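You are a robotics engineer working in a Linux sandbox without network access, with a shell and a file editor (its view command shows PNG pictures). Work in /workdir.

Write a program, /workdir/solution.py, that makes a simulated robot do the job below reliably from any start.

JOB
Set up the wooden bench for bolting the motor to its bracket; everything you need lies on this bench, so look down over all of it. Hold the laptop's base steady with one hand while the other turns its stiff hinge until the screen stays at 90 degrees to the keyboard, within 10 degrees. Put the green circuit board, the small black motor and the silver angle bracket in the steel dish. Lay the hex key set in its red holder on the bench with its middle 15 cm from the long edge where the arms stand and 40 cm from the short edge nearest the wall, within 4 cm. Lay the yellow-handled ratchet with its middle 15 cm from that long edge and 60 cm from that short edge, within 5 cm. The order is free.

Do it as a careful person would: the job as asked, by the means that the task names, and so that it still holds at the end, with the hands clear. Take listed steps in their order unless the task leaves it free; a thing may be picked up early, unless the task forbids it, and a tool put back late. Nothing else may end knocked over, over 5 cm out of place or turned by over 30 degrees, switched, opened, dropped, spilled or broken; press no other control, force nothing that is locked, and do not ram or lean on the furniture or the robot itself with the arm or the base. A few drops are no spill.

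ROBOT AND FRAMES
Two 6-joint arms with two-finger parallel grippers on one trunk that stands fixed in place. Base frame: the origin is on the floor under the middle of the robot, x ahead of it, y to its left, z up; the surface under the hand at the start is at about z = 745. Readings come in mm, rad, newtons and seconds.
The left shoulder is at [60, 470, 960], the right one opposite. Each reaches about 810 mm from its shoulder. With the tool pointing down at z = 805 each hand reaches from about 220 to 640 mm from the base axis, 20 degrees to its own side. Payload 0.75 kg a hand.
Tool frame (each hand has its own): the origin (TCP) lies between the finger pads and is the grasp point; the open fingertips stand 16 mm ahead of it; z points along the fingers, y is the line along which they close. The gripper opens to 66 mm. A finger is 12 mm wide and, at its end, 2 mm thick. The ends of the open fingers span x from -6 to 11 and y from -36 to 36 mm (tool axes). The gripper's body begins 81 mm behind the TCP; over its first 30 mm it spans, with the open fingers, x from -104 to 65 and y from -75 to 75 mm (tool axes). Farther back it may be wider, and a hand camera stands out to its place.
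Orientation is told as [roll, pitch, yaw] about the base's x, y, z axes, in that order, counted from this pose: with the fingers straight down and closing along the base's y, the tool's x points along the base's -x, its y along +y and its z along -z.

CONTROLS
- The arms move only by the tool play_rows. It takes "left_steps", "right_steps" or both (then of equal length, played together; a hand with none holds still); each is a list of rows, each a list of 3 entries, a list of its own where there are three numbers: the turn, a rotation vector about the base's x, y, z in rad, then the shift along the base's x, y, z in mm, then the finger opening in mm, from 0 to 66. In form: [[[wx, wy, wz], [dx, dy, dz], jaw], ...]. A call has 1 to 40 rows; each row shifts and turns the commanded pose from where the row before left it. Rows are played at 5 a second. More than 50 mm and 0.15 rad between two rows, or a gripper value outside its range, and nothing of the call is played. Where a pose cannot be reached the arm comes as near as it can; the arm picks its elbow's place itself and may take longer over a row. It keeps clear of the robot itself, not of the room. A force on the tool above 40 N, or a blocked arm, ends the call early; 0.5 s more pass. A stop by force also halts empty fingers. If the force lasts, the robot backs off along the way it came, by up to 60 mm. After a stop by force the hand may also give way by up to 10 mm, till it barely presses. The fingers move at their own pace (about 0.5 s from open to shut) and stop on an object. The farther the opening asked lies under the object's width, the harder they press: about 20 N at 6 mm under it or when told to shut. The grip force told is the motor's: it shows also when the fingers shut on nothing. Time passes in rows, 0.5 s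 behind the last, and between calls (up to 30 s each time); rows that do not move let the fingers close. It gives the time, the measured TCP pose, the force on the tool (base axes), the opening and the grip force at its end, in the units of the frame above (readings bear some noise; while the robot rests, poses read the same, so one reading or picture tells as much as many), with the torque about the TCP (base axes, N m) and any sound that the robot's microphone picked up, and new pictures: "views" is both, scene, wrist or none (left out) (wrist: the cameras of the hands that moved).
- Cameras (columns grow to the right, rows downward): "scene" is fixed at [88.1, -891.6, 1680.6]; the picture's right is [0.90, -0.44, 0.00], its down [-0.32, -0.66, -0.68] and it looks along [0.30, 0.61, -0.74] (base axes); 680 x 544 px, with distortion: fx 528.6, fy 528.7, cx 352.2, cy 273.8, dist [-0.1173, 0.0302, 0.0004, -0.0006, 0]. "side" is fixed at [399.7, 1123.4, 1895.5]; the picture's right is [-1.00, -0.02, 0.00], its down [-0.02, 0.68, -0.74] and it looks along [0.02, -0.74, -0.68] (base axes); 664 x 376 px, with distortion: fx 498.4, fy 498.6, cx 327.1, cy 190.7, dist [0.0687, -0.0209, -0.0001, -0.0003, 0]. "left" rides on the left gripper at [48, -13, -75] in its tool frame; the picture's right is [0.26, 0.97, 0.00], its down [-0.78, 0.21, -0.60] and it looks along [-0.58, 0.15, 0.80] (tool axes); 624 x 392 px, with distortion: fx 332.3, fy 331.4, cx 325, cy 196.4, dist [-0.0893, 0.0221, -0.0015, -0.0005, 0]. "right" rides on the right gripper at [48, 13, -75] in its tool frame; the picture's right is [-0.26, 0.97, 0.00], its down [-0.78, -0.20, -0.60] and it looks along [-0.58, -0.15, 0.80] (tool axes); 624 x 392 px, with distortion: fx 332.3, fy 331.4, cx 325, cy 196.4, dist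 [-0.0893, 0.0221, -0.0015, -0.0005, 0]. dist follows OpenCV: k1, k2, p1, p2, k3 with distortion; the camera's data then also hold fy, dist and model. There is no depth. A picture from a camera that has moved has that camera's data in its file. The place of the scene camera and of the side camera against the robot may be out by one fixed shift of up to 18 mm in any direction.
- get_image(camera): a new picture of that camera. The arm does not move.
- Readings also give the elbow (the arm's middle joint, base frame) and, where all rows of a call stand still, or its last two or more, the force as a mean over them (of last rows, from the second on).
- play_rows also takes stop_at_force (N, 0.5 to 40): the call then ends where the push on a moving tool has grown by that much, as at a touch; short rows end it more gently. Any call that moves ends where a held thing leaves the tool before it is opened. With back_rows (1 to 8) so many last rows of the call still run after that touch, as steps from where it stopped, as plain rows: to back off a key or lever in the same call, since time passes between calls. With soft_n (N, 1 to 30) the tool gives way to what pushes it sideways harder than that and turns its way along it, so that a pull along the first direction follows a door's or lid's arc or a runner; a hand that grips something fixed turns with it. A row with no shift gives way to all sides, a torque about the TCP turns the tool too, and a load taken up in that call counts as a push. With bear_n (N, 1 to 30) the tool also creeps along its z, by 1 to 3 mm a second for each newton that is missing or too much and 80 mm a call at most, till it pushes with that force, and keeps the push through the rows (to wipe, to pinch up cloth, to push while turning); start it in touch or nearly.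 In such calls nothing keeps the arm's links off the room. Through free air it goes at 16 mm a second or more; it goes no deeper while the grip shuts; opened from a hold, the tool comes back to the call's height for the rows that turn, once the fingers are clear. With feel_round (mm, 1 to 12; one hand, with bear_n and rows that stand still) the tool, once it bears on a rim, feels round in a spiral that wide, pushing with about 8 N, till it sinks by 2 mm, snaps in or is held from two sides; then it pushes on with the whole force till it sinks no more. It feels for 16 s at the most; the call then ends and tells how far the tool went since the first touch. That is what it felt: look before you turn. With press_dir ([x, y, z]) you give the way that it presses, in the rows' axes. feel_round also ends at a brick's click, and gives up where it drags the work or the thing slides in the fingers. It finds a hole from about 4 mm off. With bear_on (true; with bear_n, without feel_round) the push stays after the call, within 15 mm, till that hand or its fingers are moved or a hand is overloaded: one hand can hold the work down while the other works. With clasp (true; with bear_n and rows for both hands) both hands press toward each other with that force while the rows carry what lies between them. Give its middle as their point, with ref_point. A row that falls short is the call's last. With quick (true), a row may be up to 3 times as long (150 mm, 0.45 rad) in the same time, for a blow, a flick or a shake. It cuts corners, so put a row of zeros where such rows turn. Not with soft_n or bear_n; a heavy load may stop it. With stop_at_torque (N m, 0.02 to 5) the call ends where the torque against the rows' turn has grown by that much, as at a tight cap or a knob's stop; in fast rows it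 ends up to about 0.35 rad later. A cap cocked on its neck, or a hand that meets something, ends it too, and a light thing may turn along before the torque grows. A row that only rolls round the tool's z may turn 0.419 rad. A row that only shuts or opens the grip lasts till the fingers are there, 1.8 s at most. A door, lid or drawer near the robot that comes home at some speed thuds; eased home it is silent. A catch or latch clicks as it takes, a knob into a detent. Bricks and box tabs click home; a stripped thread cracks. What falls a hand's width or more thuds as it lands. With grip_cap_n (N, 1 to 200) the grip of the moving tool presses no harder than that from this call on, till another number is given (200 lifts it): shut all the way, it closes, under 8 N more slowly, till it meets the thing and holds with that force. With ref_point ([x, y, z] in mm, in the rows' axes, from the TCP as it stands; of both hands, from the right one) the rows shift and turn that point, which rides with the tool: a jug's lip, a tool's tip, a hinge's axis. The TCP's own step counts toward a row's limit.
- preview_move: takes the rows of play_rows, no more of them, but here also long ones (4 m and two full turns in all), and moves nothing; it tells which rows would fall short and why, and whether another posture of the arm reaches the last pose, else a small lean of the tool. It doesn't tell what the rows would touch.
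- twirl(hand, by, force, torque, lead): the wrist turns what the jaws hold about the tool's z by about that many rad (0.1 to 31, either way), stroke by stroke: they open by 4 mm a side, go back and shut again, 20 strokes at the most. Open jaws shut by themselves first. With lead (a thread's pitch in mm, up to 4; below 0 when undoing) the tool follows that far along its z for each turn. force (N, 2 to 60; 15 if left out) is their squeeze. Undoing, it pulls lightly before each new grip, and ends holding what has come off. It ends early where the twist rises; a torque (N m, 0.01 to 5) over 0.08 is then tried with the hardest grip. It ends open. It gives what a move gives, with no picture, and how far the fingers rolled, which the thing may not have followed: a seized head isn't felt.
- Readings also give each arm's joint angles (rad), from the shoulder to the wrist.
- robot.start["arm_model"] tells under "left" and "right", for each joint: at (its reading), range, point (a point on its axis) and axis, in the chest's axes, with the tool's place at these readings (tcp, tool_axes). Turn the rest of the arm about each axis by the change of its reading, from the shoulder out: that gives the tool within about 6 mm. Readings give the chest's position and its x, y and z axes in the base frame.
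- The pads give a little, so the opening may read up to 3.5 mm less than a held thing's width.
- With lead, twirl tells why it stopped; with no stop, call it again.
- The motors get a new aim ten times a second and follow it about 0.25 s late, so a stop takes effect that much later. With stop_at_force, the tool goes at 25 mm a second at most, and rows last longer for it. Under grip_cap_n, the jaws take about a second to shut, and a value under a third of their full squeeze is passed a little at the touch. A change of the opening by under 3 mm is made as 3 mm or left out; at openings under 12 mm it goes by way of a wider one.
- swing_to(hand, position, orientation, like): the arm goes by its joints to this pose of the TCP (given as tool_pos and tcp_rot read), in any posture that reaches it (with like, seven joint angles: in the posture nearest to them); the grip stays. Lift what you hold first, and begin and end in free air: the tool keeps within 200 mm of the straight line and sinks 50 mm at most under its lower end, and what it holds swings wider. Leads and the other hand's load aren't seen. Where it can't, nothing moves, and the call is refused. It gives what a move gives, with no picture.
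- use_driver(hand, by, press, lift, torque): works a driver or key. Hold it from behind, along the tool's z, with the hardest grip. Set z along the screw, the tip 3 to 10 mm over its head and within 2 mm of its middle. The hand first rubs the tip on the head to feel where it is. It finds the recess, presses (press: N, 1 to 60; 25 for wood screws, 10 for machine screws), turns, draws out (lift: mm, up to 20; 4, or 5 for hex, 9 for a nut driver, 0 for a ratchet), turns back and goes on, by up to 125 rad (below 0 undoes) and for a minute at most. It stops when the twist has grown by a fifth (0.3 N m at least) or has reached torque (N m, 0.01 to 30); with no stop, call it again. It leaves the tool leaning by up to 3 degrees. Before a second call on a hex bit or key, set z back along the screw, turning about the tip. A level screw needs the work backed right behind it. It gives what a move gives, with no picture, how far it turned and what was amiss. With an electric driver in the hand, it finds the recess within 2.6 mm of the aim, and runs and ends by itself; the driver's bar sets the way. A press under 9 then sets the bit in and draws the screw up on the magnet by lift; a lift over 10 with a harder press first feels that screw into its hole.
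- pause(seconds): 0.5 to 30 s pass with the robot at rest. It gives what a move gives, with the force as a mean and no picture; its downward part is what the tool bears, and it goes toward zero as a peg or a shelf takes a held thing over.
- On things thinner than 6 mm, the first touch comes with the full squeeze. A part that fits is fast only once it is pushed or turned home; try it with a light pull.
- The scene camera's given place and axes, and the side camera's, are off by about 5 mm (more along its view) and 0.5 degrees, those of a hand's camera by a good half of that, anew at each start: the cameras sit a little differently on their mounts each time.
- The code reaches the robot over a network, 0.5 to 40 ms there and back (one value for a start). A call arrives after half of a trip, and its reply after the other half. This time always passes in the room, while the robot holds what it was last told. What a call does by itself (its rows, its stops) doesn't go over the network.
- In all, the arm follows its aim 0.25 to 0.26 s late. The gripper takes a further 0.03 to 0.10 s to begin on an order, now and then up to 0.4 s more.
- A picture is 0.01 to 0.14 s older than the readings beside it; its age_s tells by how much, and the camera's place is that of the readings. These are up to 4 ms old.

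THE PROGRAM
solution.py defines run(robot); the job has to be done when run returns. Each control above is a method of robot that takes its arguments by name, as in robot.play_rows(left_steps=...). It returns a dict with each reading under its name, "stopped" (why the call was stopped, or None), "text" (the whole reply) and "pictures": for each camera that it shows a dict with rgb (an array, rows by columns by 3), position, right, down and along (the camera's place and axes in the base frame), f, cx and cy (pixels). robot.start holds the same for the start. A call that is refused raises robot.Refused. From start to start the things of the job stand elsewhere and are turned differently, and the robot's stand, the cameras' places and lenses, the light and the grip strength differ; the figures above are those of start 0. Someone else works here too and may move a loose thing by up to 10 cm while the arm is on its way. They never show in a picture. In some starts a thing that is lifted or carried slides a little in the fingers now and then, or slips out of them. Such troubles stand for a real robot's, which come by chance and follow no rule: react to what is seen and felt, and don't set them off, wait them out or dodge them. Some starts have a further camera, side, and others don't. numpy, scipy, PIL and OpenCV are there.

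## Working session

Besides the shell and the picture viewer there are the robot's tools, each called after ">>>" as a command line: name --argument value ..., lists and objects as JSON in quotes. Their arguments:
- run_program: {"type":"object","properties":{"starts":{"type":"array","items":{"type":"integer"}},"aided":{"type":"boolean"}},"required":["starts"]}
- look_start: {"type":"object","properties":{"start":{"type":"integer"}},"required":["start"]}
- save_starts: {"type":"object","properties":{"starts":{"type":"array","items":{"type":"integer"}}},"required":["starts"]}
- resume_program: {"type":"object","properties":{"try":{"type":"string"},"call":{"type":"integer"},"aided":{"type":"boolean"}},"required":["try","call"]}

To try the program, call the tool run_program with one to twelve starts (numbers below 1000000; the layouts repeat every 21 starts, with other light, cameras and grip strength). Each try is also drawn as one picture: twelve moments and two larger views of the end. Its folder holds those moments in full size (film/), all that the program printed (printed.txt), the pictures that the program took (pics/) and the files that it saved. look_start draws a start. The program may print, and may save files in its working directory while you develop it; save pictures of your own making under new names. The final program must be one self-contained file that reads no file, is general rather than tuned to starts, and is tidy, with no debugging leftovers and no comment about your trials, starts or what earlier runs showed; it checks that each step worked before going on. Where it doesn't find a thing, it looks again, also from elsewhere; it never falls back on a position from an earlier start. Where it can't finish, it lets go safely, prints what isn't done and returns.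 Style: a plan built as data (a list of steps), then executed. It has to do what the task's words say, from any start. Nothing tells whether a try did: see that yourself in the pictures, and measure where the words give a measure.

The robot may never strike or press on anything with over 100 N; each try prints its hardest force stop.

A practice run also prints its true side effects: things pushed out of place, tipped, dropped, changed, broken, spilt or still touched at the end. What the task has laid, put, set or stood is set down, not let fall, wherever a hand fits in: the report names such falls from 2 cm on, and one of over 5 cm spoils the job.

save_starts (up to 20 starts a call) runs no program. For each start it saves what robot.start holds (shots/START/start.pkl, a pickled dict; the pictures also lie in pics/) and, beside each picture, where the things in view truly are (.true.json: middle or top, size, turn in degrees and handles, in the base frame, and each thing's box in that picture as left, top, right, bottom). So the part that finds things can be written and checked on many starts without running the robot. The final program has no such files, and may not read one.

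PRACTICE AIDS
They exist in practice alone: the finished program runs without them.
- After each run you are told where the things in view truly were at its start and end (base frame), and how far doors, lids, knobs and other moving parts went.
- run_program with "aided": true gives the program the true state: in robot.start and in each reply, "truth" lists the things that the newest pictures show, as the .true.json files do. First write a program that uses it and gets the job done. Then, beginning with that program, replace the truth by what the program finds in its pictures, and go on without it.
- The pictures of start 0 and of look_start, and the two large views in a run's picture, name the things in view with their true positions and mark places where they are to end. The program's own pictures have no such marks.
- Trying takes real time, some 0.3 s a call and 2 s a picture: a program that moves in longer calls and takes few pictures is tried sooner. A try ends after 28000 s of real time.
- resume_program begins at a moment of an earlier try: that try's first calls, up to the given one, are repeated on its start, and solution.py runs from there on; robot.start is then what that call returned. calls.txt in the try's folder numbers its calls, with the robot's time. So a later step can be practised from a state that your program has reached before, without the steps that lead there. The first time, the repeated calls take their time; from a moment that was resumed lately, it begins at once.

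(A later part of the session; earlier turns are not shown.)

```bash
cd /workdir && cat src/c_view.py
```

```text
# ------------------------------------------------------------------ fitting shapes to pictures

PLAIN_WOOD = np.array([5.05, 0.19, -0.4])       # the bench's lightness and hues in white light
MODEL_ERROR = 1.2                               # mm by which the shapes differ from the things
BALL = np.array([way / length(way) for way in grid(*[(-1, 0, 1)] * 3) if way.any()])
# The outline of an open finger's end as the hand's camera sees it: corners, and the way inward.
FINGER_OUTLINE = np.array([(13.5, 60.5, -22, -1, 0, 0), (8.7, 33, 16, -1, 1, 0),
                           (-1.8, 33, 16, 0, 1, 0), (-14.7, 36.2, -22, 0, 1, 0)])
MOUNT_SHIFTS = grid(np.linspace(-7, 7, 25), np.linspace(-7, 7, 25), np.linspace(-11, 11, 21))
GLARE = 5.4                                     # from this lightness on, its hues are washed out


def blur(image, sigma):
    return cv2.GaussianBlur(np.float32(image), (0, 0), sigma)


def above_mean(image, weights, sigma):
    """How far each pixel lies above the weighted mean of its surroundings."""
    sums, total = (cv2.blur(cv2.blur(np.float32(one), (5 * sigma // 2,) * 2), (5 * sigma // 2,) * 2)
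                   for one in (image * weights, weights))
    return image - sums / (total + 1e-3)


class Error:
    """How far a camera or an arm lies from where it is told to be."""

    def __init__(self, size):
        self.pose = np.zeros(size)


class View:
    """A picture and its camera, which is fixed in the room or rides on a hand."""

    def __init__(self, picture, mount, hand=None):
        self.picture, self.mount, self.fault = picture, mount, hand and hand.fault
        eye = np.array(picture["position"], float)
        origin, axes = hand.read_pose if hand else (eye, np.eye(3))
        self.eye = (eye - origin) @ axes
        self.axes = axes.T @ np.array([picture["right"], picture["down"], picture["along"]], float).T
        self.carrier = partial(hand.true_pose, hand.joints) if hand else lambda: (origin, axes)
        self.blind = np.zeros(picture["rgb"].shape[:2], np.uint8)     # where the robot shows

    def camera(self):
        origin, axes = self.carrier()
        return origin + axes @ (self.eye + self.mount.pose[3:]), axes @ turn(self.mount.pose[:3]) @ self.axes

    def project(self, points):
        """Pixels of points; those behind or far beside the camera land outside the picture."""
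        eye, axes = self.camera()
        local = (points - eye) @ axes
        flat = local[..., :2] / np.maximum(local[..., 2:], 0.3 * length(local)[..., None])
        x, y = flat[..., 0], flat[..., 1]
        square = np.minimum(x * x + y * y, 1.6)
        k1, k2, p1, p2, k3 = self.picture["dist"]
        gain = 1 + square * (k1 + square * (k2 + square * k3))
        return np.stack([
            self.picture["cx"] + self.picture["f"] * (x * gain + 2 * p1 * x * y + p2 * (square + 2 * x * x)),
            self.picture["cy"] + self.picture["fy"] * (y * gain + 2 * p2 * x * y + p1 * (square + 2 * y * y))], -1)

    @staticmethod
    def sample(image, pixels, outside=0):
        pixels = np.float32(pixels).reshape(len(pixels), -1, 2)
        return cv2.remap(image, pixels, None, cv2.INTER_LINEAR, borderValue=(outside,) * 4)

    def shows(self, pixels):
        return self.sample(self.blind, pixels, 1).reshape(pixels.shape[:-1]) == 0

    def cover(self, middles, radii, joined=False):
        """Marks the pixels that these balls take up, or the hull of them all, as blind."""
        eye, axes = self.camera()
        ahead = (middles - eye) @ axes[:, 2] > radii + 12
        skins = self.project(middles[ahead, None] + (radii[ahead, None, None] + 2) * BALL)
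        for skin in [skins.reshape(-1, 2)] if joined and ahead.any() else skins:
            cv2.fillConvexPoly(self.blind, cv2.convexHull(np.int32(skin)), 1)

    @cached_property
    def tones(self):
        return blur(np.sqrt(np.float32(self.picture["rgb"])), 0.8)

    @cached_property
    def evidence(self):
        """For each colour, how much each pixel speaks for it (1) or against it (-1)."""
        def ramp(value, low, high):
            return ((value - low) / (high - low)).clip(0, 1)

        rgb = blur(self.picture["rgb"], 0.7)
        r, g, b = np.log(rgb + 10).transpose(2, 0, 1)
        hues = np.dstack([(r + g + b) / 3, r - g, b - (r + g) / 2])
        pixels = self.project(grid(np.arange(230, 760, 12), np.arange(-480, 480, 12), [BENCH_Z]))
        top = self.sample(hues, pixels)[self.shows(pixels), 0]
        top = top[(top[:, 2] < -0.17) | (top[:, 0] > GLARE)]
        wood = PLAIN_WOOD
        if len(top) > 10:
            top = top[top[:, 0] >= np.percentile(top[:, 0], 90) - 0.8]
            wood = np.median(top[top[:, 2] <= np.percentile(top[:, 2], 75)], 0)
            if wood[0] > GLARE:
                wood = np.r_[wood[0] + 0.1, PLAIN_WOOD[1:]]
        light, redder, bluer = np.float32(hues - wood).transpose(2, 0, 1)
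        lit = ramp(light, -0.9, -0.5) * (1 - self.blind)
        glare = ramp(rgb[..., 0], 243, 252) * ramp(-above_mean(rgb[..., 2], lit, 60), -60, -35)
        pale = (bluer - redder) / 0.59          # 0 on wood, 1 on anything grey
        green = ramp(-redder - 0.3 * bluer.clip(0), 0.16, 0.4)
        red = ramp(redder, 0.15, 0.35)
        yellow = ramp(-bluer - 1.6 * redder, 0.1, 0.22) * (1 - green)
        grey = np.maximum(ramp(pale, 0.35, 0.7) * (1 - glare), ramp(-light, 0.9, 1.4))
        foreign = np.max([grey, green, red, yellow * (1 - glare)], 0)
        grey = grey * (1 - green) * (1 - red)
        grain = cv2.erode(blur(np.abs(blur(r - b, 1.2) - blur(r - b, 5)), 4), np.ones((13, 13)))
        woody = lit * ((ramp(grain, 0.005, 0.014) - 0.5) * ramp(-rgb[..., 2], -250, -235)
                       + (above_mean(r - b, lit, 18) / 0.06).clip(-1.5, 1.5))
        dark, metal = 2 * grey * ramp(-light, 0.1, 0.6) - 1, 2 * grey - 1 + glare
        dusky = np.maximum(dark, 2 * ramp(-light, 0.55, 0.95) - 1)
        dimmed = ramp(-above_mean(light, 1 - grey, 10), 0.02, 0.25)
        return np.array([
            woody, dark, dusky, metal, np.maximum(0.7 * metal, 1.1 * dimmed - 0.5), np.maximum(dark, 0.7 * metal),
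            green + foreign - 1, red + foreign - 1, np.maximum(yellow + foreign - 1, -0.3),
            np.maximum(ramp(bluer, 0.5, 0.7) + foreign - 1, 0.5 * dusky), 2 * ramp(light, -0.3, 0.1) * np.maximum(grey, glare) - 1,
            1.3 * foreign - 0.3, -0.6 * foreign, -woody], np.float32)


class Outline:
    """The edges of one thing that one view should show, and where the picture has them."""

    def __init__(self, view, thing, things):
        self.view, self.thing = view, thing
        eye, _ = view.camera()
        pieces = []
        for part in thing.shape.parts:
            origin, axes = thing.frame_of(part)
            spacing = max(5 * length(eye - origin) / view.picture["f"], np.ptp(part.corners) / 45)
            points, along = part.edge_points(spacing, part.edges_seen((eye - origin) @ axes))
            pieces.append(np.c_[points, along, np.full(len(points), part.on_lid)])
        self.marks = np.vstack(pieces)
        self.marks = self.marks[view.shows(view.project(self.world()))] if len(self.marks) else self.marks
        points = self.world()
        free = np.all([other.met(points, eye, -0.3).min(0) > 1 for other in things], 0)
        self.marks = self.marks[free]
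        self.pixels = view.project(points[free])
        self.blur = MODEL_ERROR * view.picture["f"] / length(points[free] - eye)
        self.weights = 1 / (1 + self.blur ** 2) / max(1, free.sum() / 12)     # neighbouring marks err alike
        along = view.project(self.world(0.5)) - self.pixels
        self.across = along[:, ::-1] * [1, -1] / (length(along)[:, None] + 1e-9)

    def world(self, ahead=0.0):
        local, pose = self.marks[:, :3] + ahead * self.marks[:, 3:6], self.thing.pose
        (origin, axes), (hinge, lid) = frame(pose), lid_frame(pose, pose[LID])
        return np.where(self.marks[:, 6:] > 0, hinge + local @ lid.T, origin + local @ axes.T)

    def slopes(self, items):
        """How the marks' pixels move with each entry (first axis) of these items' poses."""
        slopes = []
        for item in items:
            pose = item.pose
            for item.pose in pose + 1e-4 * np.eye(len(pose)):
                bears = item in (self.thing, self.view.mount, self.view.fault)
                slopes.append(self.view.project(self.world()) if bears else self.pixels)
            item.pose = pose
        return 1e4 * (np.array(slopes) - self.pixels)

    def match(self, reach):
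        """How far across each mark the strongest near edge lies, and how clear that edge is."""
        steps = np.arange(-reach - 1, reach + 1.1, 0.5)
        pixels = self.pixels[:, None] + steps[:, None] * self.across[:, None]
        tones, shown = self.view.sample(self.view.tones, pixels), self.view.shows(pixels)
        rise = length(tones[:, 4:] - tones[:, :-4]) * (shown[:, 4:] & shown[:, :-4])
        peak = rise[:, 1:-1] * (rise[:, 1:-1] >= np.maximum(rise[:, 2:], rise[:, :-2]))
        best = (np.sqrt(peak) * np.exp(-0.7 * (steps[3:-3] / reach) ** 2)).argmax(1)
        rows = np.arange(len(best))
        before, top, after = (rise[rows, best + k] for k in range(3))
        between = (0.25 * (before - after) / np.minimum(before - 2 * top + after, -1e-3)).clip(-0.25, 0.25)
        return steps[best + 3] + between, ((peak[rows, best] - 0.5) / 1.5).clip(0, 1)

    def hits(self):
        """For each mark, how surely the picture has an edge just there."""
        misses, trust = self.match(3)
        return trust * (np.abs(misses) < 1.5)


def outlines(views, things, among):
    every = [Outline(view, thing, among) for view in views for thing in things]
    return [outline for outline in every if len(outline.marks)]


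def edge_hits(views, things, among):
    return np.hstack([np.zeros(5)] + [outline.hits() for outline in outlines(views, things, among)])


def sharpness(views, things, among):
    """The share of these things' edges that the pictures bear out."""
    return edge_hits(views, things, among).mean()


class Belief:
    """The settled poses of things, cameras and arms, and the covariance of their errors."""

    def __init__(self, spreads):
        self.means, self.covariance = {}, np.zeros((0, 0))
        for item, spread in spreads.items():
            self.admit(item, np.diag(spread ** 2))

    def entries(self, item):
        return np.array([one is item for one in self.means for _ in one.pose], bool)

    def admit(self, item, covariance):
        self.drop(item)
        self.means[item] = item.pose.copy()
        self.covariance = block_diag(self.covariance, covariance)

    def drop(self, item):
        keep = ~self.entries(item)
        self.covariance = self.covariance[keep][:, keep]
        self.means.pop(item, None)

    def loosen(self, item, spreads):
        entries = self.entries(item)
        self.covariance[entries, entries] += spreads ** 2

    @property
    def root(self):
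        return np.linalg.cholesky(self.covariance + 1e-10 * np.eye(len(self.covariance)))

    @property
    def offsets(self):
        """How far the poses are just now from the settled ones."""
        return np.hstack([item.pose - mean for item, mean in self.means.items()])

    def move_to(self, offsets):
        for item, mean in self.means.items():
            item.pose = mean + offsets[self.entries(item)]

    def revert(self):
        self.move_to(0 * self.offsets)

    def align(self, views, things, among):
        """Tries the three ways in which the poses are least sure, and goes where most edges meet."""
        seen = outlines(views, things, among)
        if sum(len(outline.marks) for outline in seen) < 10:
            return
        slopes = [np.tensordot(self.root.T, outline.slopes(self.means), 1) for outline in seen]
        across = np.hstack([(slope * outline.across).sum(2) for slope, outline in zip(slopes, seen)])
        ways, sizes, _ = np.linalg.svd(across / np.sqrt(across.shape[1]), full_matrices=False)
        shares = grid(*[np.linspace(-2.6, 2.6, 2 * min(int(size / 1.6) + 1, 13) + 1) for size in sizes[:3]])
        shares = shares[length(shares) < 3]
        strength = np.full(len(shares), 1e-3)
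        for slope, outline in zip(slopes, seen):
            view, soft = outline.view, blur(outline.view.tones, 1.5)
            pixels = np.float32(outline.pixels + np.tensordot(shares, np.tensordot(ways[:, :3].T, slope, 1), 1))
            one, other = (pixels + np.float32(side * outline.across) for side in (2.5, -2.5))
            rise = length(view.sample(soft, one) - view.sample(soft, other))
            strength += (rise.clip(max=4) * (view.shows(one) & view.shows(other))).sum(1)
        best = shares[(strength * (1 - 0.015 * length(shares) ** 2)).argmax()]
        self.move_to(self.offsets + self.root @ ways[:, :3] @ best)

    def fit(self, views, things, among, reaches, least=0.0):
        """Fits the poses to the edges; keeps them, and says so, if this share of the edges is met."""
        root = self.root
        information = unit = np.eye(len(root))
        for reach in reaches:
            seen = outlines(views, things, among)
            if not seen:
                break
            misses, trust = np.hstack([outline.match(np.hypot(reach, outline.blur.mean())) for outline in seen])
            stray = np.hypot(reach / 4, np.hstack([outline.blur for outline in seen]) / 2)
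            slopes = np.hstack([(outline.slopes(self.means) * outline.across).sum(2) for outline in seen]).T @ root
            weights = trust = trust * np.hstack([outline.weights for outline in seen])
            gone = np.linalg.solve(root, self.offsets)
            for _ in range(5):
                information = slopes.T * weights @ slopes + unit
                step = np.linalg.solve(information, slopes.T * weights @ misses - gone)
                weights = trust / (1 + ((misses - slopes @ step) / stray) ** 2)
            self.move_to(root @ (gone + step))
        if least and sharpness(views, things, among) < least:
            self.revert()
            return False
        self.means = {item: item.pose.copy() for item in self.means}
        self.covariance = root @ np.linalg.solve(information, root.T)
        return True


def finger_contrast(view):
    """For each of the MOUNT_SHIFTS, how clearly the open fingers stand out where they should."""
    origin, axes = view.carrier()
    marks = np.vstack([np.linspace(a, b, 10) for a, b in zip(FINGER_OUTLINE, FINGER_OUTLINE[1:])])
    marks = np.vstack([marks, marks * [1, -1, 1, 1, -1, 1]])
    moved = marks[:, :3] - (MOUNT_SHIFTS - view.mount.pose[3:])[:, None]
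    inside, outside = (view.sample(view.tones.mean(2), view.project(origin + (moved + depth * marks[:, 3:]) @ axes.T))
                       for depth in (0.5, -0.5))
    return (outside - inside).clip(0, 3).mean(1)


def plan_points(low, counts, step):
    x, y = np.meshgrid(*(low[k] + step * np.arange(counts[k]) for k in (0, 1)), indexing="ij")
    return np.dstack([x, y, np.full(x.shape, BENCH_Z)])


def scores(view, trials, known, step, shifts):
    """How well trial things (first axis), moved by up to `shifts` steps, suit the colours."""
    eye, _ = view.camera()
    shape, middle = trials[0].shape, trials[0].pose[:2]
    corners = np.vstack([origin + part.corners @ axes.T for trial in trials for part in shape.parts
                         for origin, axes in [trial.frame_of(part)]])
    flat = (eye + (corners - eye) * (eye[2] - BENCH_Z) / (eye[2] - corners[:, 2:]).clip(60))[:, :2]
    flat = flat.clip(middle - 650, middle + 650)
    low = flat.min(0) - 5 * step
    counts = (np.ptp(flat, axis=0) / step).astype(int) + 11
    points = plan_points(low, counts, step).reshape(-1, 3)
    window = plan_points(low - shifts * step, counts + 2 * shifts, step)
    pixels = view.project(window)
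    shown = view.shows(pixels)
    for other in known:
        covered = np.isfinite(other.met(window[shown], eye, 2.5).min(0))
        shown[shown] = (covered | (shape is LAPTOP)) if other.shape is BENCH else ~covered
    around = FLOOR if shape is BENCH else BARE
    colours = np.array([part.colour for part in shape.parts])
    maps = {colour: view.sample(view.evidence[colour], pixels) * shown for colour in {*colours, around}}
    fits, areas = [], []
    for trial in trials:
        met = trial.met(points, eye)
        body = np.isfinite(met.min(0)).reshape(counts)
        painted = np.where(body, colours[met.argmin(0)].reshape(counts), -1)
        painted[(cv2.dilate(np.uint8(body), np.ones((7, 7))) > 0) & ~body] = around
        areas.append(body.sum() + 1)
        fits.append(sum(cv2.matchTemplate(image, np.float32(painted == colour), cv2.TM_CCORR)
                        for colour, image in maps.items()))
    return np.array(fits) / np.mean(areas)


def search(views, shape, poses, known, step, reach, count=1):
    """The things (with their fit) that suit the colours best, within reach of these poses."""
    trials = [Thing(shape, pose) for pose in poses]
    shifts = (np.broadcast_to(reach, 2) / step).astype(int)
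    fits, found = sum(scores(view, trials, known, step, shifts) for view in views), []
    for _ in range(count):
        k, i, j = np.unravel_index(fits.argmax(), fits.shape)
        found.append((fits[k, i, j], Thing(shape, poses[k] + np.r_[step * ([i, j] - shifts), 0, 0, 0])))
        apart = int(40 / step)
        fits[:, max(i - apart, 0):i + apart, max(j - apart, 0):j + apart] = -9
    return found


def varied(pose, yaws, lids=(0,)):
    return pose + grid([0], [0], [0], rad(yaws), rad(lids))


def leeway(shape, mm):
    """Spreads for the pose of a thing that stands on the bench, known to about so many mm."""
    return mm * np.array([1, 1, 0, 0.01 * (shape is not DISH), 0.015 * (shape is LAPTOP)])


# The size of a cell, and the turns and lid angles that a first search tries.
SEARCHES = {BENCH.name: (12, range(-60, 61, 4), [0]),
            LAPTOP.name: (11, range(0, 360, 10), [60, 95, 130]),
            DISH.name: (5, [0], [0]),
            RATCHET.name: (4, range(0, 360, 10), [0])}


def locate(views, shape, middle, reach, known):
    """The best matches (fit, thing), in their order, for a shape within reach of (x, y, lift)."""
    step, yaws, lids = SEARCHES.get(shape.name, (3.5, range(0, shape.period, 15), [0]))
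    rough = search(views, shape, varied(np.r_[middle, 0, 0], yaws, lids), known, step, reach, 4)
    turns = np.linspace(-0.8, 0.8, 7) * np.ptp(yaws[:2]) if len(yaws) > 1 else [0]
    tilts = np.arange(-15, 16, 7.5) if shape is LAPTOP else [0]
    return sorted((search(views, shape, varied(thing.pose, turns, tilts), known, 0.55 * step, 5 * step)[0]
                   for fit, thing in rough if fit >= min(rough[0][0], 0.5 * rough[0][0])),
                  key=itemgetter(0), reverse=True)


def likeliest(views, shape, poses, known):
    """The thing at the pose that suits colours and edges best; in doubt, one near the first."""
    trials, step = [Thing(shape, pose) for pose in poses], 6 if shape is LAPTOP else 3
    merit = sum(scores(view, trials, known, step, np.zeros(2, int))[:, 0, 0] for view in views)
    merit += [0.0015 * (edge_hits(views, [trial], known + [trial]) - 0.4).sum() for trial in trials]
    return trials[(merit + 0.03 * (np.abs(poses - poses[0]) < leeway(shape, 5) + 1e-6).sum(1)).argmax()]


def credit(views, fit, thing, known):
    """A match's merit by colours and edges together; it cannot lie where something else does."""
    origin, axes = frame(thing.pose)
    others = [one for other in known if other.shape is not BENCH for one in other.solids()]
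    clash = distance(origin + thing.points(15) @ axes.T, others).min() < 1
    return fit + 0.7 * sum(sharpness([view], [thing], known + [thing]) for view in views) - 0.3 * clash * len(views)


def recognise(view, expected, reach, known):
    """The best match (merit, thing) in a close picture; its edges tell which way round it lies."""
    shape, (eye, _) = expected.shape, view.camera()
    matches = locate([view], shape, expected.pose[:3], reach, known)[:1]
    flips = range(0, shape.period, 90 if shape is BRACKET else 180)[1:]
    for pose in [*varied(matches[0][1].pose, flips), expected.pose]:
        matches += search([view], shape, varied(pose, [0] if shape is DISH else range(-18, 19, 6)), known, 2, 20)
    merits = []
    for fit, thing in matches:
        Belief({thing: leeway(shape, 8) + 5 * np.eye(5)[LIFT]}).fit([view], [thing], known + [thing], (9, 6, 4, 3))
        merits.append((fit + 0.7 * sharpness([view], [thing], known + [thing]), thing))
        ray = frame(thing.pose)[0] - eye
        thing.pose[:3] += ray * (expected.pose[LIFT] - thing.pose[LIFT]) / ray[2]
        thing.pose[LIFT] = expected.pose[LIFT]
    return max(merits, key=lambda match: match[0] + 0.25 * (length(match[1].pose[:2] - expected.pose[:2]) < 30))
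```

```bash
cd /workdir && cat src/d_arm.py src/e_lid.py
```

```text
# ------------------------------------------------------------------ the arms

UPPER_ARM, FOREARM, WRIST_TO_TCP, FINGERTIP = 305.9, 300.0, 199.8, 16.0
UPPER_ARM_BEND = 0.1974
STRETCH = 596.0                 # farthest that the wrist is sent from the shoulder
JOINT_LOW = np.array([-2.0, -1.7, 0.1, -2.6, 0.22, -2.95])    # the wrist stays bent one way
JOINT_HIGH = np.array([2.0, 1.19, 3.0, 2.6, 2.14, 2.95])
JOINT_SWEEP = np.array([500.0, 500.0, 400.0, 150.0, 200.0, 90.0])     # mm of travel per rad
JOINT_PLAY = np.array([3, 16, 10, 3, 6, 3]) / 1000     # a moving joint trails its aim by this
PARKED = np.array([1.62, -0.55, 2.05, 0.0, 1.64, 0.0])     # over the platform, out of the cameras' way
USUAL_POSTURES = np.array([[0, 0, 1.5, 0, 1.7, 0], [0.9, 0.5, 1.1, 0, 1.5, 0]])
FAULT_SPREAD = np.array([0.04, 0.04, 0.04, 0.09, 0.05, 0.05, 7, 7, 4])
FAULT_DRIFT = np.repeat([0.0025, 1.0], [6, 3])             # from one picture to the next
OPEN, SHUT, EMPTY = 66.0, 0.0, 0.6      # fingers that shut on nothing read less than EMPTY
NO_LOAD = np.zeros((0, 4))

# One finger as balls (x, outward, z, radius), from its sections (z, x from, x to, thickness).
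FINGER = np.array([(x, thick / 2, z, thick / 2)
                   for z, x0, x1, thick in ((14, -3, 9, 4), (7, -6, 10, 6), (0, -10, 12, 8),
                                            (-10, -14, 14, 12), (-20, -18, 17, 16),
                                            (-33, -24, 22, 21), (-47, -30, 26, 25),
                                            (-62, -24, 24, 25))
                   for x in np.linspace(x0 + thick / 2, x1 - thick / 2, 3)]
                  + [(x, 28, -66, 15) for x in (-8, 0, 8)])
FINGER_BALLS = 2 * len(FINGER)
# Rail, housing, wrist and camera mounts as balls (x, y, z, radius), with a safety margin.
PALM = np.array([(0, y, -84, 26) for y in np.linspace(-58, 58, 6)]
                + [(0, 0, -110, 36), (0, 0, -140, 38), (0, 0, -170, 40), (0, 0, -200, 44),
                   (-80, -14, -108, 33), (-80, 14, -108, 33), (-45, 0, -118, 22),
                   (54, -12, -83, 22), (54, 12, -83, 22), (30, 0, -86, 16)], float)


def cheapest_path(cost, is_clear):
    """The nodes that lead from node 0 to node 1 by clear links; None if no such path is found."""
    is_clear = cache(is_clear)
    for _ in range(6 * len(cost)):
        total, before = dijkstra(cost, indices=0, return_predecessors=True)
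        if np.isinf(total[1]):
            break
        path = [1]
        while path[0] != 0:
            path.insert(0, before[path[0]])
        blocked = next((link for link in zip(path, path[1:]) if not is_clear(*link)), None)
        if not blocked:
            return path
        cost[blocked] = cost[blocked[::-1]] = 0
    return None


class Arm:
    """Kinematics of one arm. Joint angles are as read; poses are true ones, if not said otherwise."""

    def __init__(self, side):
        self.side = side
        self.sign = 1 if side == "right" else -1
        self.shoulder = np.array([60.0, -470.0 * self.sign, 960.0])
        self.fault = Error(9)           # of the six joint readings, and of the shoulder's place
        self.load = NO_LOAD             # balls of the held thing, in tool axes

    def fault_covariance(self):
        """The joints may be well out, but only so that the TCP keeps near its reading."""
        information = np.diag(1 / FAULT_SPREAD ** 2)
        for joints in USUAL_POSTURES:
            slopes = 1e4 * (self.forward(joints + 1e-4 * np.eye(6))[0] - self.forward(joints)[0])
            information[:6, :6] += slopes @ slopes.T / 7.0 ** 2
        return np.linalg.inv(information)

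    def forward(self, joints):
        """Pose of the tool and place of the elbow, as they would be read at these joint angles."""
        waist, lift, bend, roll, pitch, spin = np.moveaxis(joints, -1, 0)
        base = about(2, self.sign * waist)
        elbow = self.shoulder + UPPER_ARM * (base @ about(1, lift + UPPER_ARM_BEND))[..., 2]
        forearm = base @ about(1, lift + bend)
        rot = forearm @ about(2, self.sign * roll) @ about(1, pitch) @ about(2, self.sign * spin)
        return elbow + FOREARM * forearm[..., 2] + WRIST_TO_TCP * rot[..., 2], rot, elbow

    def true_pose(self, joints):
        pos, rot, _ = self.forward(joints + self.fault.pose[:6])
        return pos + self.fault.pose[6:], rot

    def solve(self, pos, rot):
        """Joint angles for poses, and the room left to the limits in mm (below 0: too far)."""
        wrist = pos - WRIST_TO_TCP * rot[..., 2] - self.shoulder - self.fault.pose[6:]
        out, high, far = length(wrist[..., :2]), wrist[..., 2], length(wrist)
        cosine = (UPPER_ARM ** 2 + far ** 2 - FOREARM ** 2) / (2 * UPPER_ARM * far)
        upper = np.arctan2(out, high) - np.arccos(cosine.clip(-1, 1))
        fore = np.arctan2(out - UPPER_ARM * np.sin(upper), high - UPPER_ARM * np.cos(upper))
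        rest = inverse(about(2, heading(wrist)) @ about(1, fore)) @ rot
        joints = np.stack([self.sign * heading(wrist), upper - UPPER_ARM_BEND,
                           fore - upper + UPPER_ARM_BEND, self.sign * heading(rest[..., 2]),
                           np.arccos(rest[..., 2, 2].clip(-1, 1)),
                           self.sign * np.arctan2(rest[..., 2, 1], -rest[..., 2, 0])], -1) - self.fault.pose[:6]
        slack = np.minimum(joints - JOINT_LOW, JOINT_HIGH - joints).min(-1)
        return joints, np.minimum(150 * slack, STRETCH - far)

    def tool_balls(self, jaw):
        fingers = [(FINGER + [0, jaw / 2, 0, 0]) * [1, side, 1, 1] for side in (1, -1)]
        return np.vstack(fingers + [self.load, PALM])

    def balls(self, joints, jaw):
        """Middles and radii of balls that cover fingers, load, hand and arm, in that order."""
        pos, rot = self.true_pose(joints)
        elbow = self.forward(joints)[2]
        tool = self.tool_balls(jaw)
        wrist = pos - WRIST_TO_TCP * rot[..., 2]
        links = ([wrist + (elbow - wrist) * t for t in np.linspace(0.12, 1, 8)]
                 + [elbow + (self.shoulder - elbow) * t for t in (0.2, 0.4, 0.6)])
        middles = np.concatenate([pos[..., None, :] + tool[:, :3] @ inverse(rot),
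                                  np.stack(links, -2)], -2)
        return middles, np.r_[tool[:, 3], 42, 42, 40, 36, 36, 40, 48, 52, 60, 52, 46]

    def gaps(self, joints, jaw, solids):
        middles, radii = self.balls(joints, jaw)
        return distance(middles, solids) - radii

    def clearance(self, joints, jaw, solids):
        return self.gaps(joints, jaw, solids).min(-1)

    def as_solids(self, joints, jaw):
        middles, radii = self.balls(joints, jaw)
        keep = np.r_[np.arange(1, FINGER_BALLS, 3), np.arange(FINGER_BALLS, len(radii))]
        return [Solid(middles[i], np.eye(3), np.zeros(3), radii[i] + 12) for i in keep]

    def exposure(self, joints, solids):
        """How much worse it is to carry a thing here than low over the bare bench."""
        pos = self.forward(joints)[0]
        covered = distance(pos * [1, 1, 0] + (BENCH_Z + 30) * UP, solids, 28) < 28
        return (pos[..., 2] - BENCH_Z - 70).clip(0) / 50 + 2 * covered

    def route(self, start, goal, jaw, solids, margin=22.0):
        """Corner points of a short path through joint space that keeps clear of the solids."""
        def room(joints):
            """Clearance beyond the margin, which shrinks toward ends that lie in tight places."""
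            away = np.abs(joints[:, None] - ends) @ JOINT_SWEEP
            wanted = np.minimum(margin, (at_ends - 1.5 + 0.08 * away).min(1))
            return self.clearance(joints, jaw, solids) - wanted

        def is_clear(a, b):
            return room(np.linspace(a, b, 2 + int(np.abs(b - a) @ JOINT_SWEEP / 18))).min() > 0

        ends = np.array([start, goal])
        at_ends = self.clearance(ends, jaw, solids)
        if not len(self.load) and is_clear(start, goal):
            return list(ends)
        rng = np.random.default_rng(0)
        for count, stray in ((140, 90), (260, 200)):
            pos, rot = self.true_pose(start + (goal - start) * rng.uniform(-0.2, 1.2, (count, 1)).clip(0, 1))
            pos += stray * rng.uniform(0.2, 1, (count, 1)) * rng.normal([0, 0, 0.8], [1, 1, 0.7], (count, 3))
            nodes = self.solve(pos, rot)[0].clip(JOINT_LOW, JOINT_HIGH)
            nodes = np.vstack([ends, nodes[room(nodes) > 0]])
            cost = length((nodes[:, None] - nodes) * JOINT_SWEEP)
            if len(self.load):
                cost *= 1 + self.exposure(np.linspace(nodes[:, None], nodes, 9)[1::2], solids).mean(0)
            path = cheapest_path(cost + 60, lambda a, b: is_clear(nodes[a], nodes[b]))
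            if path:
                return list(nodes[path])
        raise Trouble(f"no clear way for the {self.side} hand")


class Hand(Arm):
    """An arm of the robot itself: moves it and keeps its newest readings."""

    def __init__(self, robot, side, readings):
        super().__init__(side)
        self.robot = robot
        self.readings = readings        # shared by both hands
        self.mount = Error(6)           # of its camera
        self.mount_merit = -0.01 * length(MOUNT_SHIFTS / [2.5, 2.5, 3.5]) ** 2
        self.jaw = OPEN
        self.held = 0.0                 # the opening at which the load was gripped
        self.lag = np.zeros(6)          # how far each joint's aim lies from its reading

    def reading(self, name):
        return np.array(self.readings[f"{self.side}_{name}"], float)

    @property
    def joints(self):
        return np.delete(self.reading("joint angles"), 2)

    @property
    def read_pose(self):
        rot = Rotation.from_euler("xyz", self.reading("tcp_rot")).as_matrix() @ TOOL_DOWN
        return self.reading("tool_pos"), rot

    @property
    def pose(self):
        return self.true_pose(self.joints)

    @property
    def width(self):
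        return float(self.reading("grip_width"))

    def play(self, rows, **options):
        """Plays rows of (turn, shift); returns why they were stopped, or None."""
        rows = [[np.asarray(w, float).tolist(), np.asarray(d, float).tolist(), float(self.jaw)]
                for w, d in rows]
        for first in range(0, len(rows), 40):
            try:
                reply = self.robot.play_rows(**{f"{self.side}_steps": rows[first:first + 40]},
                                             **options)
            except self.robot.Refused as refusal:
                raise Trouble(f"the {self.side} hand's move was refused: {refusal}")
            self.readings.update(reply)
            if reply["stopped"]:
                return reply["stopped"]
        return None

    def rest(self, rows=1, **options):
        return self.play([(np.zeros(3), np.zeros(3))] * rows, **options)

    def grip(self, jaw):
        self.jaw = jaw
        self.rest(3)

    def trace(self, corners, pace, pressing=False, **options):
        """Moves through these joint angles, `pace` mm a row, aiming ahead of each joint's play."""
        path = [self.joints]
        for corner in corners:
            count = 2 + int(np.abs(corner - path[-1]) @ JOINT_SWEEP / 6)
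            path.extend(np.linspace(path[-1], corner, count)[1:])
        lags = [self.lag]
        for step in np.diff(path, axis=0):
            most = np.maximum(JOINT_PLAY, lags[-1] * np.sign(step))
            ahead = np.minimum(lags[-1] * np.sign(step) + 10 * np.abs(step), most)
            lags.append(np.where(step == 0, lags[-1], ahead * np.sign(step)))
        aims = np.add(path, lags)
        pos, rot, _ = self.forward(aims)
        rows = np.r_[0, np.cumsum(np.maximum(length(np.diff(pos, axis=0)) / pace,
                                             length(turn_between(rot[:-1], rot[1:])) / 0.13) + 1e-6)]
        marks = np.linspace(0, rows[-1], int(rows[-1]) + 2)
        marks = np.r_[0, marks[1] / 3, marks[1:-1], marks[-1] - marks[1] / 3, marks[-1], marks[-1]]
        pos, rot, _ = self.forward(np.transpose([np.interp(marks, rows, aim) for aim in aims.T]))
        stopped = self.play(zip(turn_between(rot[:-1], rot[1:]), np.diff(pos, axis=0)), **options)
        self.lag = aims[-1] - self.joints if pressing else lags[-1].clip(-JOINT_PLAY, JOINT_PLAY)
        self.lag *= not stopped
        if len(self.load) and self.width < 0.4 * self.held:
            raise Slipped(f"what the {self.side} hand held has slipped")
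        if stopped:
            raise Stopped(f"the {self.side} hand was stopped: {stopped}")

    def line(self, pos, rot=None, pace=14.0, **options):
        """Moves straight to a true pose."""
        here, axes = self.pose
        twist = np.zeros(3) if rot is None else turn_between(axes, rot)
        share = np.linspace(0, 1, 2 + int(length(pos - here) / 15 + length(twist) / 0.1))[1:, None]
        joints, slack = self.solve(here + share * (pos - here), turn(share * twist) @ axes)
        if slack[-1] < -15:
            raise Trouble(f"the {self.side} hand does not reach {np.round(pos)}")
        self.trace(joints, pace, **options)

    def settle(self, pos, rot, within=2.0, moves=4):
        """Takes up what the soft joints leave of a move."""
        for _ in range(moves):
            if length(self.pose[0] - pos) < within:
                return
            self.line(pos, rot)

    def approach(self, pos, rot, offsets, pace=10.0):
        """Closes in by stages, each of which takes up the last one's miss without turning back."""
        for offset in offsets:
            self.line(pos + offset, rot, pace)

    def lower(self, pos, rot):
        """Lowers the load to this pose, and a little on unless something bears it."""
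        try:
            for depth in (3, 9):
                self.line(pos - depth * UP, rot, 7, pressing=True)
                if self.pose[0][2] > pos[2] - depth + 3:
                    return
        except Stopped:
            if self.pose[0][2] > pos[2] + 12:
                raise

    def let_go(self):
        """Lowers whatever still hangs in the fingers till something bears it, and opens them."""
        for _ in range(6 if len(self.load) and self.width > EMPTY else 0):
            high = self.pose[0][2]
            self.rest(15, bear_n=4, press_dir=[0, 0, -1])
            if high - self.pose[0][2] < 20:
                break
        self.load = NO_LOAD
        self.grip(min(OPEN, self.width + 12))

    def travel(self, joints, solids):
        """Goes to these joint angles by a clear way; with a load, or after a stop, more slowly."""
        def attempt(pace):
            self.trace(self.route(self.joints, joints, max(self.jaw, self.width), solids)[1:], pace)

        try:
            attempt(26.0 if len(self.load) else 42.0)
        except Stopped:
            attempt(14.0)

    def go(self, pos, rot, solids):
        joints, slack = self.solve(pos, rot)
        if slack < -6:
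            raise Trouble(f"the {self.side} hand does not reach {np.round(pos)}")
        self.travel(joints, solids)


# ------------------------------------------------------------------ planning the laptop

UPRIGHT = np.pi / 2
BENCH_TOP = solid((-500, -1500, 0), (1500, 1500, BENCH_Z))
# Bare places on the base, clear of the keys, the touchpad and the power button, and how clear.
BARE_DECK = np.array([(u, v, min(178 - abs(u), v - 23, 125 - v)) for u, v in grid((-164, -145, -105, 112, 145, 164), (36, 55, 85, 110))]
                     + [(164, -95, 5), (150, -95, 5)])


def lid_solid(laptop, angle):
    return solid((-LAPTOP_HALF[0], -4, -LID_HALF_THICK), (LAPTOP_HALF[0], LID_LENGTH, LID_HALF_THICK),
                 *lid_frame(laptop, angle))


def base_solid(laptop):
    return solid((*-LAPTOP_HALF, 0), (*LAPTOP_HALF, DECK), *frame(laptop))


def lid_contact(arm, laptop, angles, spot, rot, face):
    """TCP places at which the shut fingers just touch the lid's back (face 1) or front (-1)."""
    hinge, axes = lid_frame(laptop, angles)
    pos = hinge + rotate(axes, spot) - FINGERTIP * rot[..., 2]
    fingers = arm.tool_balls(SHUT)[:FINGER_BALLS]
    local = ((pos - hinge)[..., None, :] + fingers[:, :3] @ inverse(rot)) @ axes
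    beside = np.hypot((np.abs(local[..., 0]) - LAPTOP_HALF[0]).clip(0),
                      (local[..., 1] - LID_LENGTH).clip(0))
    depth = np.sqrt((fingers[:, 3] ** 2 - beside ** 2).clip(0)) + LID_HALF_THICK - face * local[..., 2]
    back_off = np.where(beside < fingers[:, 3], depth, 0).max(-1)
    return pos + face * back_off[..., None] * axes[..., 2], back_off


def hold_options(arm, laptop, sweep, solids):
    """Ways (merit, pos, rot, joints) to press on the palm rest, clear of the turning lid."""
    spot, lean, toward, spin = grid(range(len(BARE_DECK)), rad([0, 20, 35, 44, 50, 55, 59, 62]),
                                    rad([0, 12, -12, 25, -25, 40, -40, 60, -60]), rad([0, 40, -40, 90, -90])).T
    origin, axes = frame(laptop)
    place, inset = BARE_DECK[spot.astype(int), :2], BARE_DECK[spot.astype(int), 2]
    tip = origin + np.c_[place, np.full(len(place), DECK + 2)] @ axes.T
    rot = leaning(lean, heading(tip - arm.shoulder) + toward, spin)
    pos = tip - FINGERTIP * rot[..., 2]
    joints, slack = arm.solve(pos[:, None] + np.outer([-8, 0, 50], UP), rot[:, None])
    merit = 0.5 * slack.min(1).clip(max=25) + 0.8 * inset.clip(max=30) - 12 * lean - 2 * np.abs(spin)
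    ok = slack.min(1) > 2
    gap = arm.clearance(joints[ok, 1:], SHUT, solids + [lid_solid(laptop, a) for a in sweep]).min(1)
    palm = arm.gaps(joints[ok, 1], SHUT, [base_solid(laptop), BENCH_TOP])[:, FINGER_BALLS:].min(1)
    gap = np.minimum(gap, palm + 12)
    merit[~ok] = -np.inf
    merit[ok] += np.where(gap > 0, gap.clip(max=35), -np.inf)
    return [(merit[i], pos[i], rot[i], joints[i, 1]) for i in best_first(merit, 60)]


def push_options(arm, laptop, sweep, face, solids):
    """Ways (merit, spot, rot, joints) to push the lid through the sweep near its top edge."""
    along, lean, toward, spin = grid(np.linspace(-155, 155, 7), rad([0, 20, 35, 50, 65, 80]),
                                     rad(np.arange(-90, 91, 22.5)), rad([0, 90, -90, 165])).T
    spot = np.c_[along, np.full(len(along), LID_LENGTH - 30), np.zeros(len(along))]
    hinge, axes = lid_frame(laptop, np.mean(sweep))
    rot = leaning(lean, heading(hinge + spot @ axes.T - arm.shoulder) + toward, spin)
    angles = np.r_[sweep[0] + face * 0.16, sweep]
    pos, back_off = lid_contact(arm, laptop, angles, spot[:, None], rot[:, None], face)
    joints, slack = arm.solve(pos, rot[:, None])
    merit = 0.5 * slack.min(1).clip(max=25) - 0.7 * back_off[:, 1:].max(1) - 2 * np.abs(spin)
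    merit -= 0.25 * (np.abs(along) - 110).clip(0)
    ok = (slack.min(1) > 2) & (back_off[:, 1:].max(1) < 28)
    gap = arm.clearance(joints[ok], SHUT, solids + [base_solid(laptop), BENCH_TOP]).min(1)
    for k, angle in enumerate(np.r_[sweep[0], sweep]):
        gaps = arm.gaps(joints[ok, k], SHUT, [lid_solid(laptop, angle)])
        gap = np.minimum(gap, gaps[:, FINGER_BALLS if k else 0:].min(1) + 8)
    merit[~ok] = -np.inf
    merit[ok] += np.where(gap > 8, gap.clip(max=35), -np.inf)
    return [(merit[i], spot[i], rot[i], joints[i]) for i in best_first(merit, 120)]


def plan_lid(arms, laptop, solids):
    """Chooses which hand holds the base and where, and where the other pushes the lid."""
    face = 1 if laptop[LID] > UPRIGHT else -1
    sweep = np.linspace(laptop[LID], UPRIGHT - face * rad(3), 5)
    best, best_merit = None, -np.inf
    for holder, pusher in (arms, arms[::-1]):
        pushes = push_options(pusher, laptop, sweep, face, solids)
        if not pushes:
            continue
        push_merit = np.array([push[0] for push in pushes])
        middles, radii = pusher.balls(np.array([push[3] for push in pushes]), SHUT)
        for merit, pos, rot, joints in hold_options(holder, laptop, sweep, solids):
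            if merit + push_merit[0] + 30 <= best_merit:
                break
            gap = (distance(middles, holder.as_solids(joints, SHUT)) - radii).min((1, 2))
            total = merit + push_merit + np.where(gap > 5, gap.clip(max=30), -np.inf)
            if total.max() > best_merit:
                _, spot, push_rot, _ = pushes[total.argmax()]
                best, best_merit = (holder, pos, rot, pusher, spot, push_rot, face), total.max()
    if best is None:
        raise Stuck("no way to reach the laptop with both hands")
    return best


def slid(laptop, travel):
    """The laptop's pose when it is slid so far along its hinge."""
    return laptop + np.r_[travel * frame(laptop)[1][:, 0], 0, 0]


def plan_slide(arms, laptop, travel, solids):
    """Hand and tool pose for sliding the laptop by a push on the side of its base."""
    origin, axes = frame(laptop)
    way = np.sign(travel) * axes[:, 0]
    rim = origin + LAPTOP.parts[0].edge_points(15)[0] @ axes.T
    if distance(np.linspace(rim, rim + abs(travel) * way, 5)[1:], solids).min() < 12:
        raise Stuck("something lies in the laptop's way")
    tip = origin - (LAPTOP_HALF[0] + 6) * way + axes @ [0, LAPTOP_BALANCE, 7]
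    lean, toward, spin = grid(rad([0, 20, 35, 44, 50, 55]), rad(range(-60, 61, 20)), rad([0, 90, -90])).T
    stations = np.array([50 * UP - 22 * way, -22 * way, 0 * way, (abs(travel) + 8) * way])
    options = []
    for arm in arms:
        rot = leaning(lean, heading(tip - arm.shoulder) + toward, spin)
        pos = tip - FINGERTIP * rot[..., 2]
        joints, slack = arm.solve(pos[:, None] + stations, rot[:, None])
        own = arm.gaps(joints[:, :3], SHUT, Thing(LAPTOP, laptop).solids())
        gap = np.min([own[:, :2].min((1, 2)) + 10, own[:, 2, FINGER_BALLS:].min(1),
                      arm.gaps(joints[:, 1], SHUT, [BENCH_TOP])[:, FINGER_BALLS:].min(1) + 10,
                      arm.clearance(joints, SHUT, solids).min(1)], 0)
        merit = np.minimum(gap, 2 * slack.min(1)).clip(max=25)
        merit = np.where(merit > 5, merit - 8 * lean - 2 * np.abs(spin), -np.inf)
        options += [(merit[i], arm, pos[i], rot[i]) for i in best_first(merit, 1)]
    if not options:
        raise Stuck("no way to reach the side of the laptop")
    return max(options, key=itemgetter(0))[1:]
```

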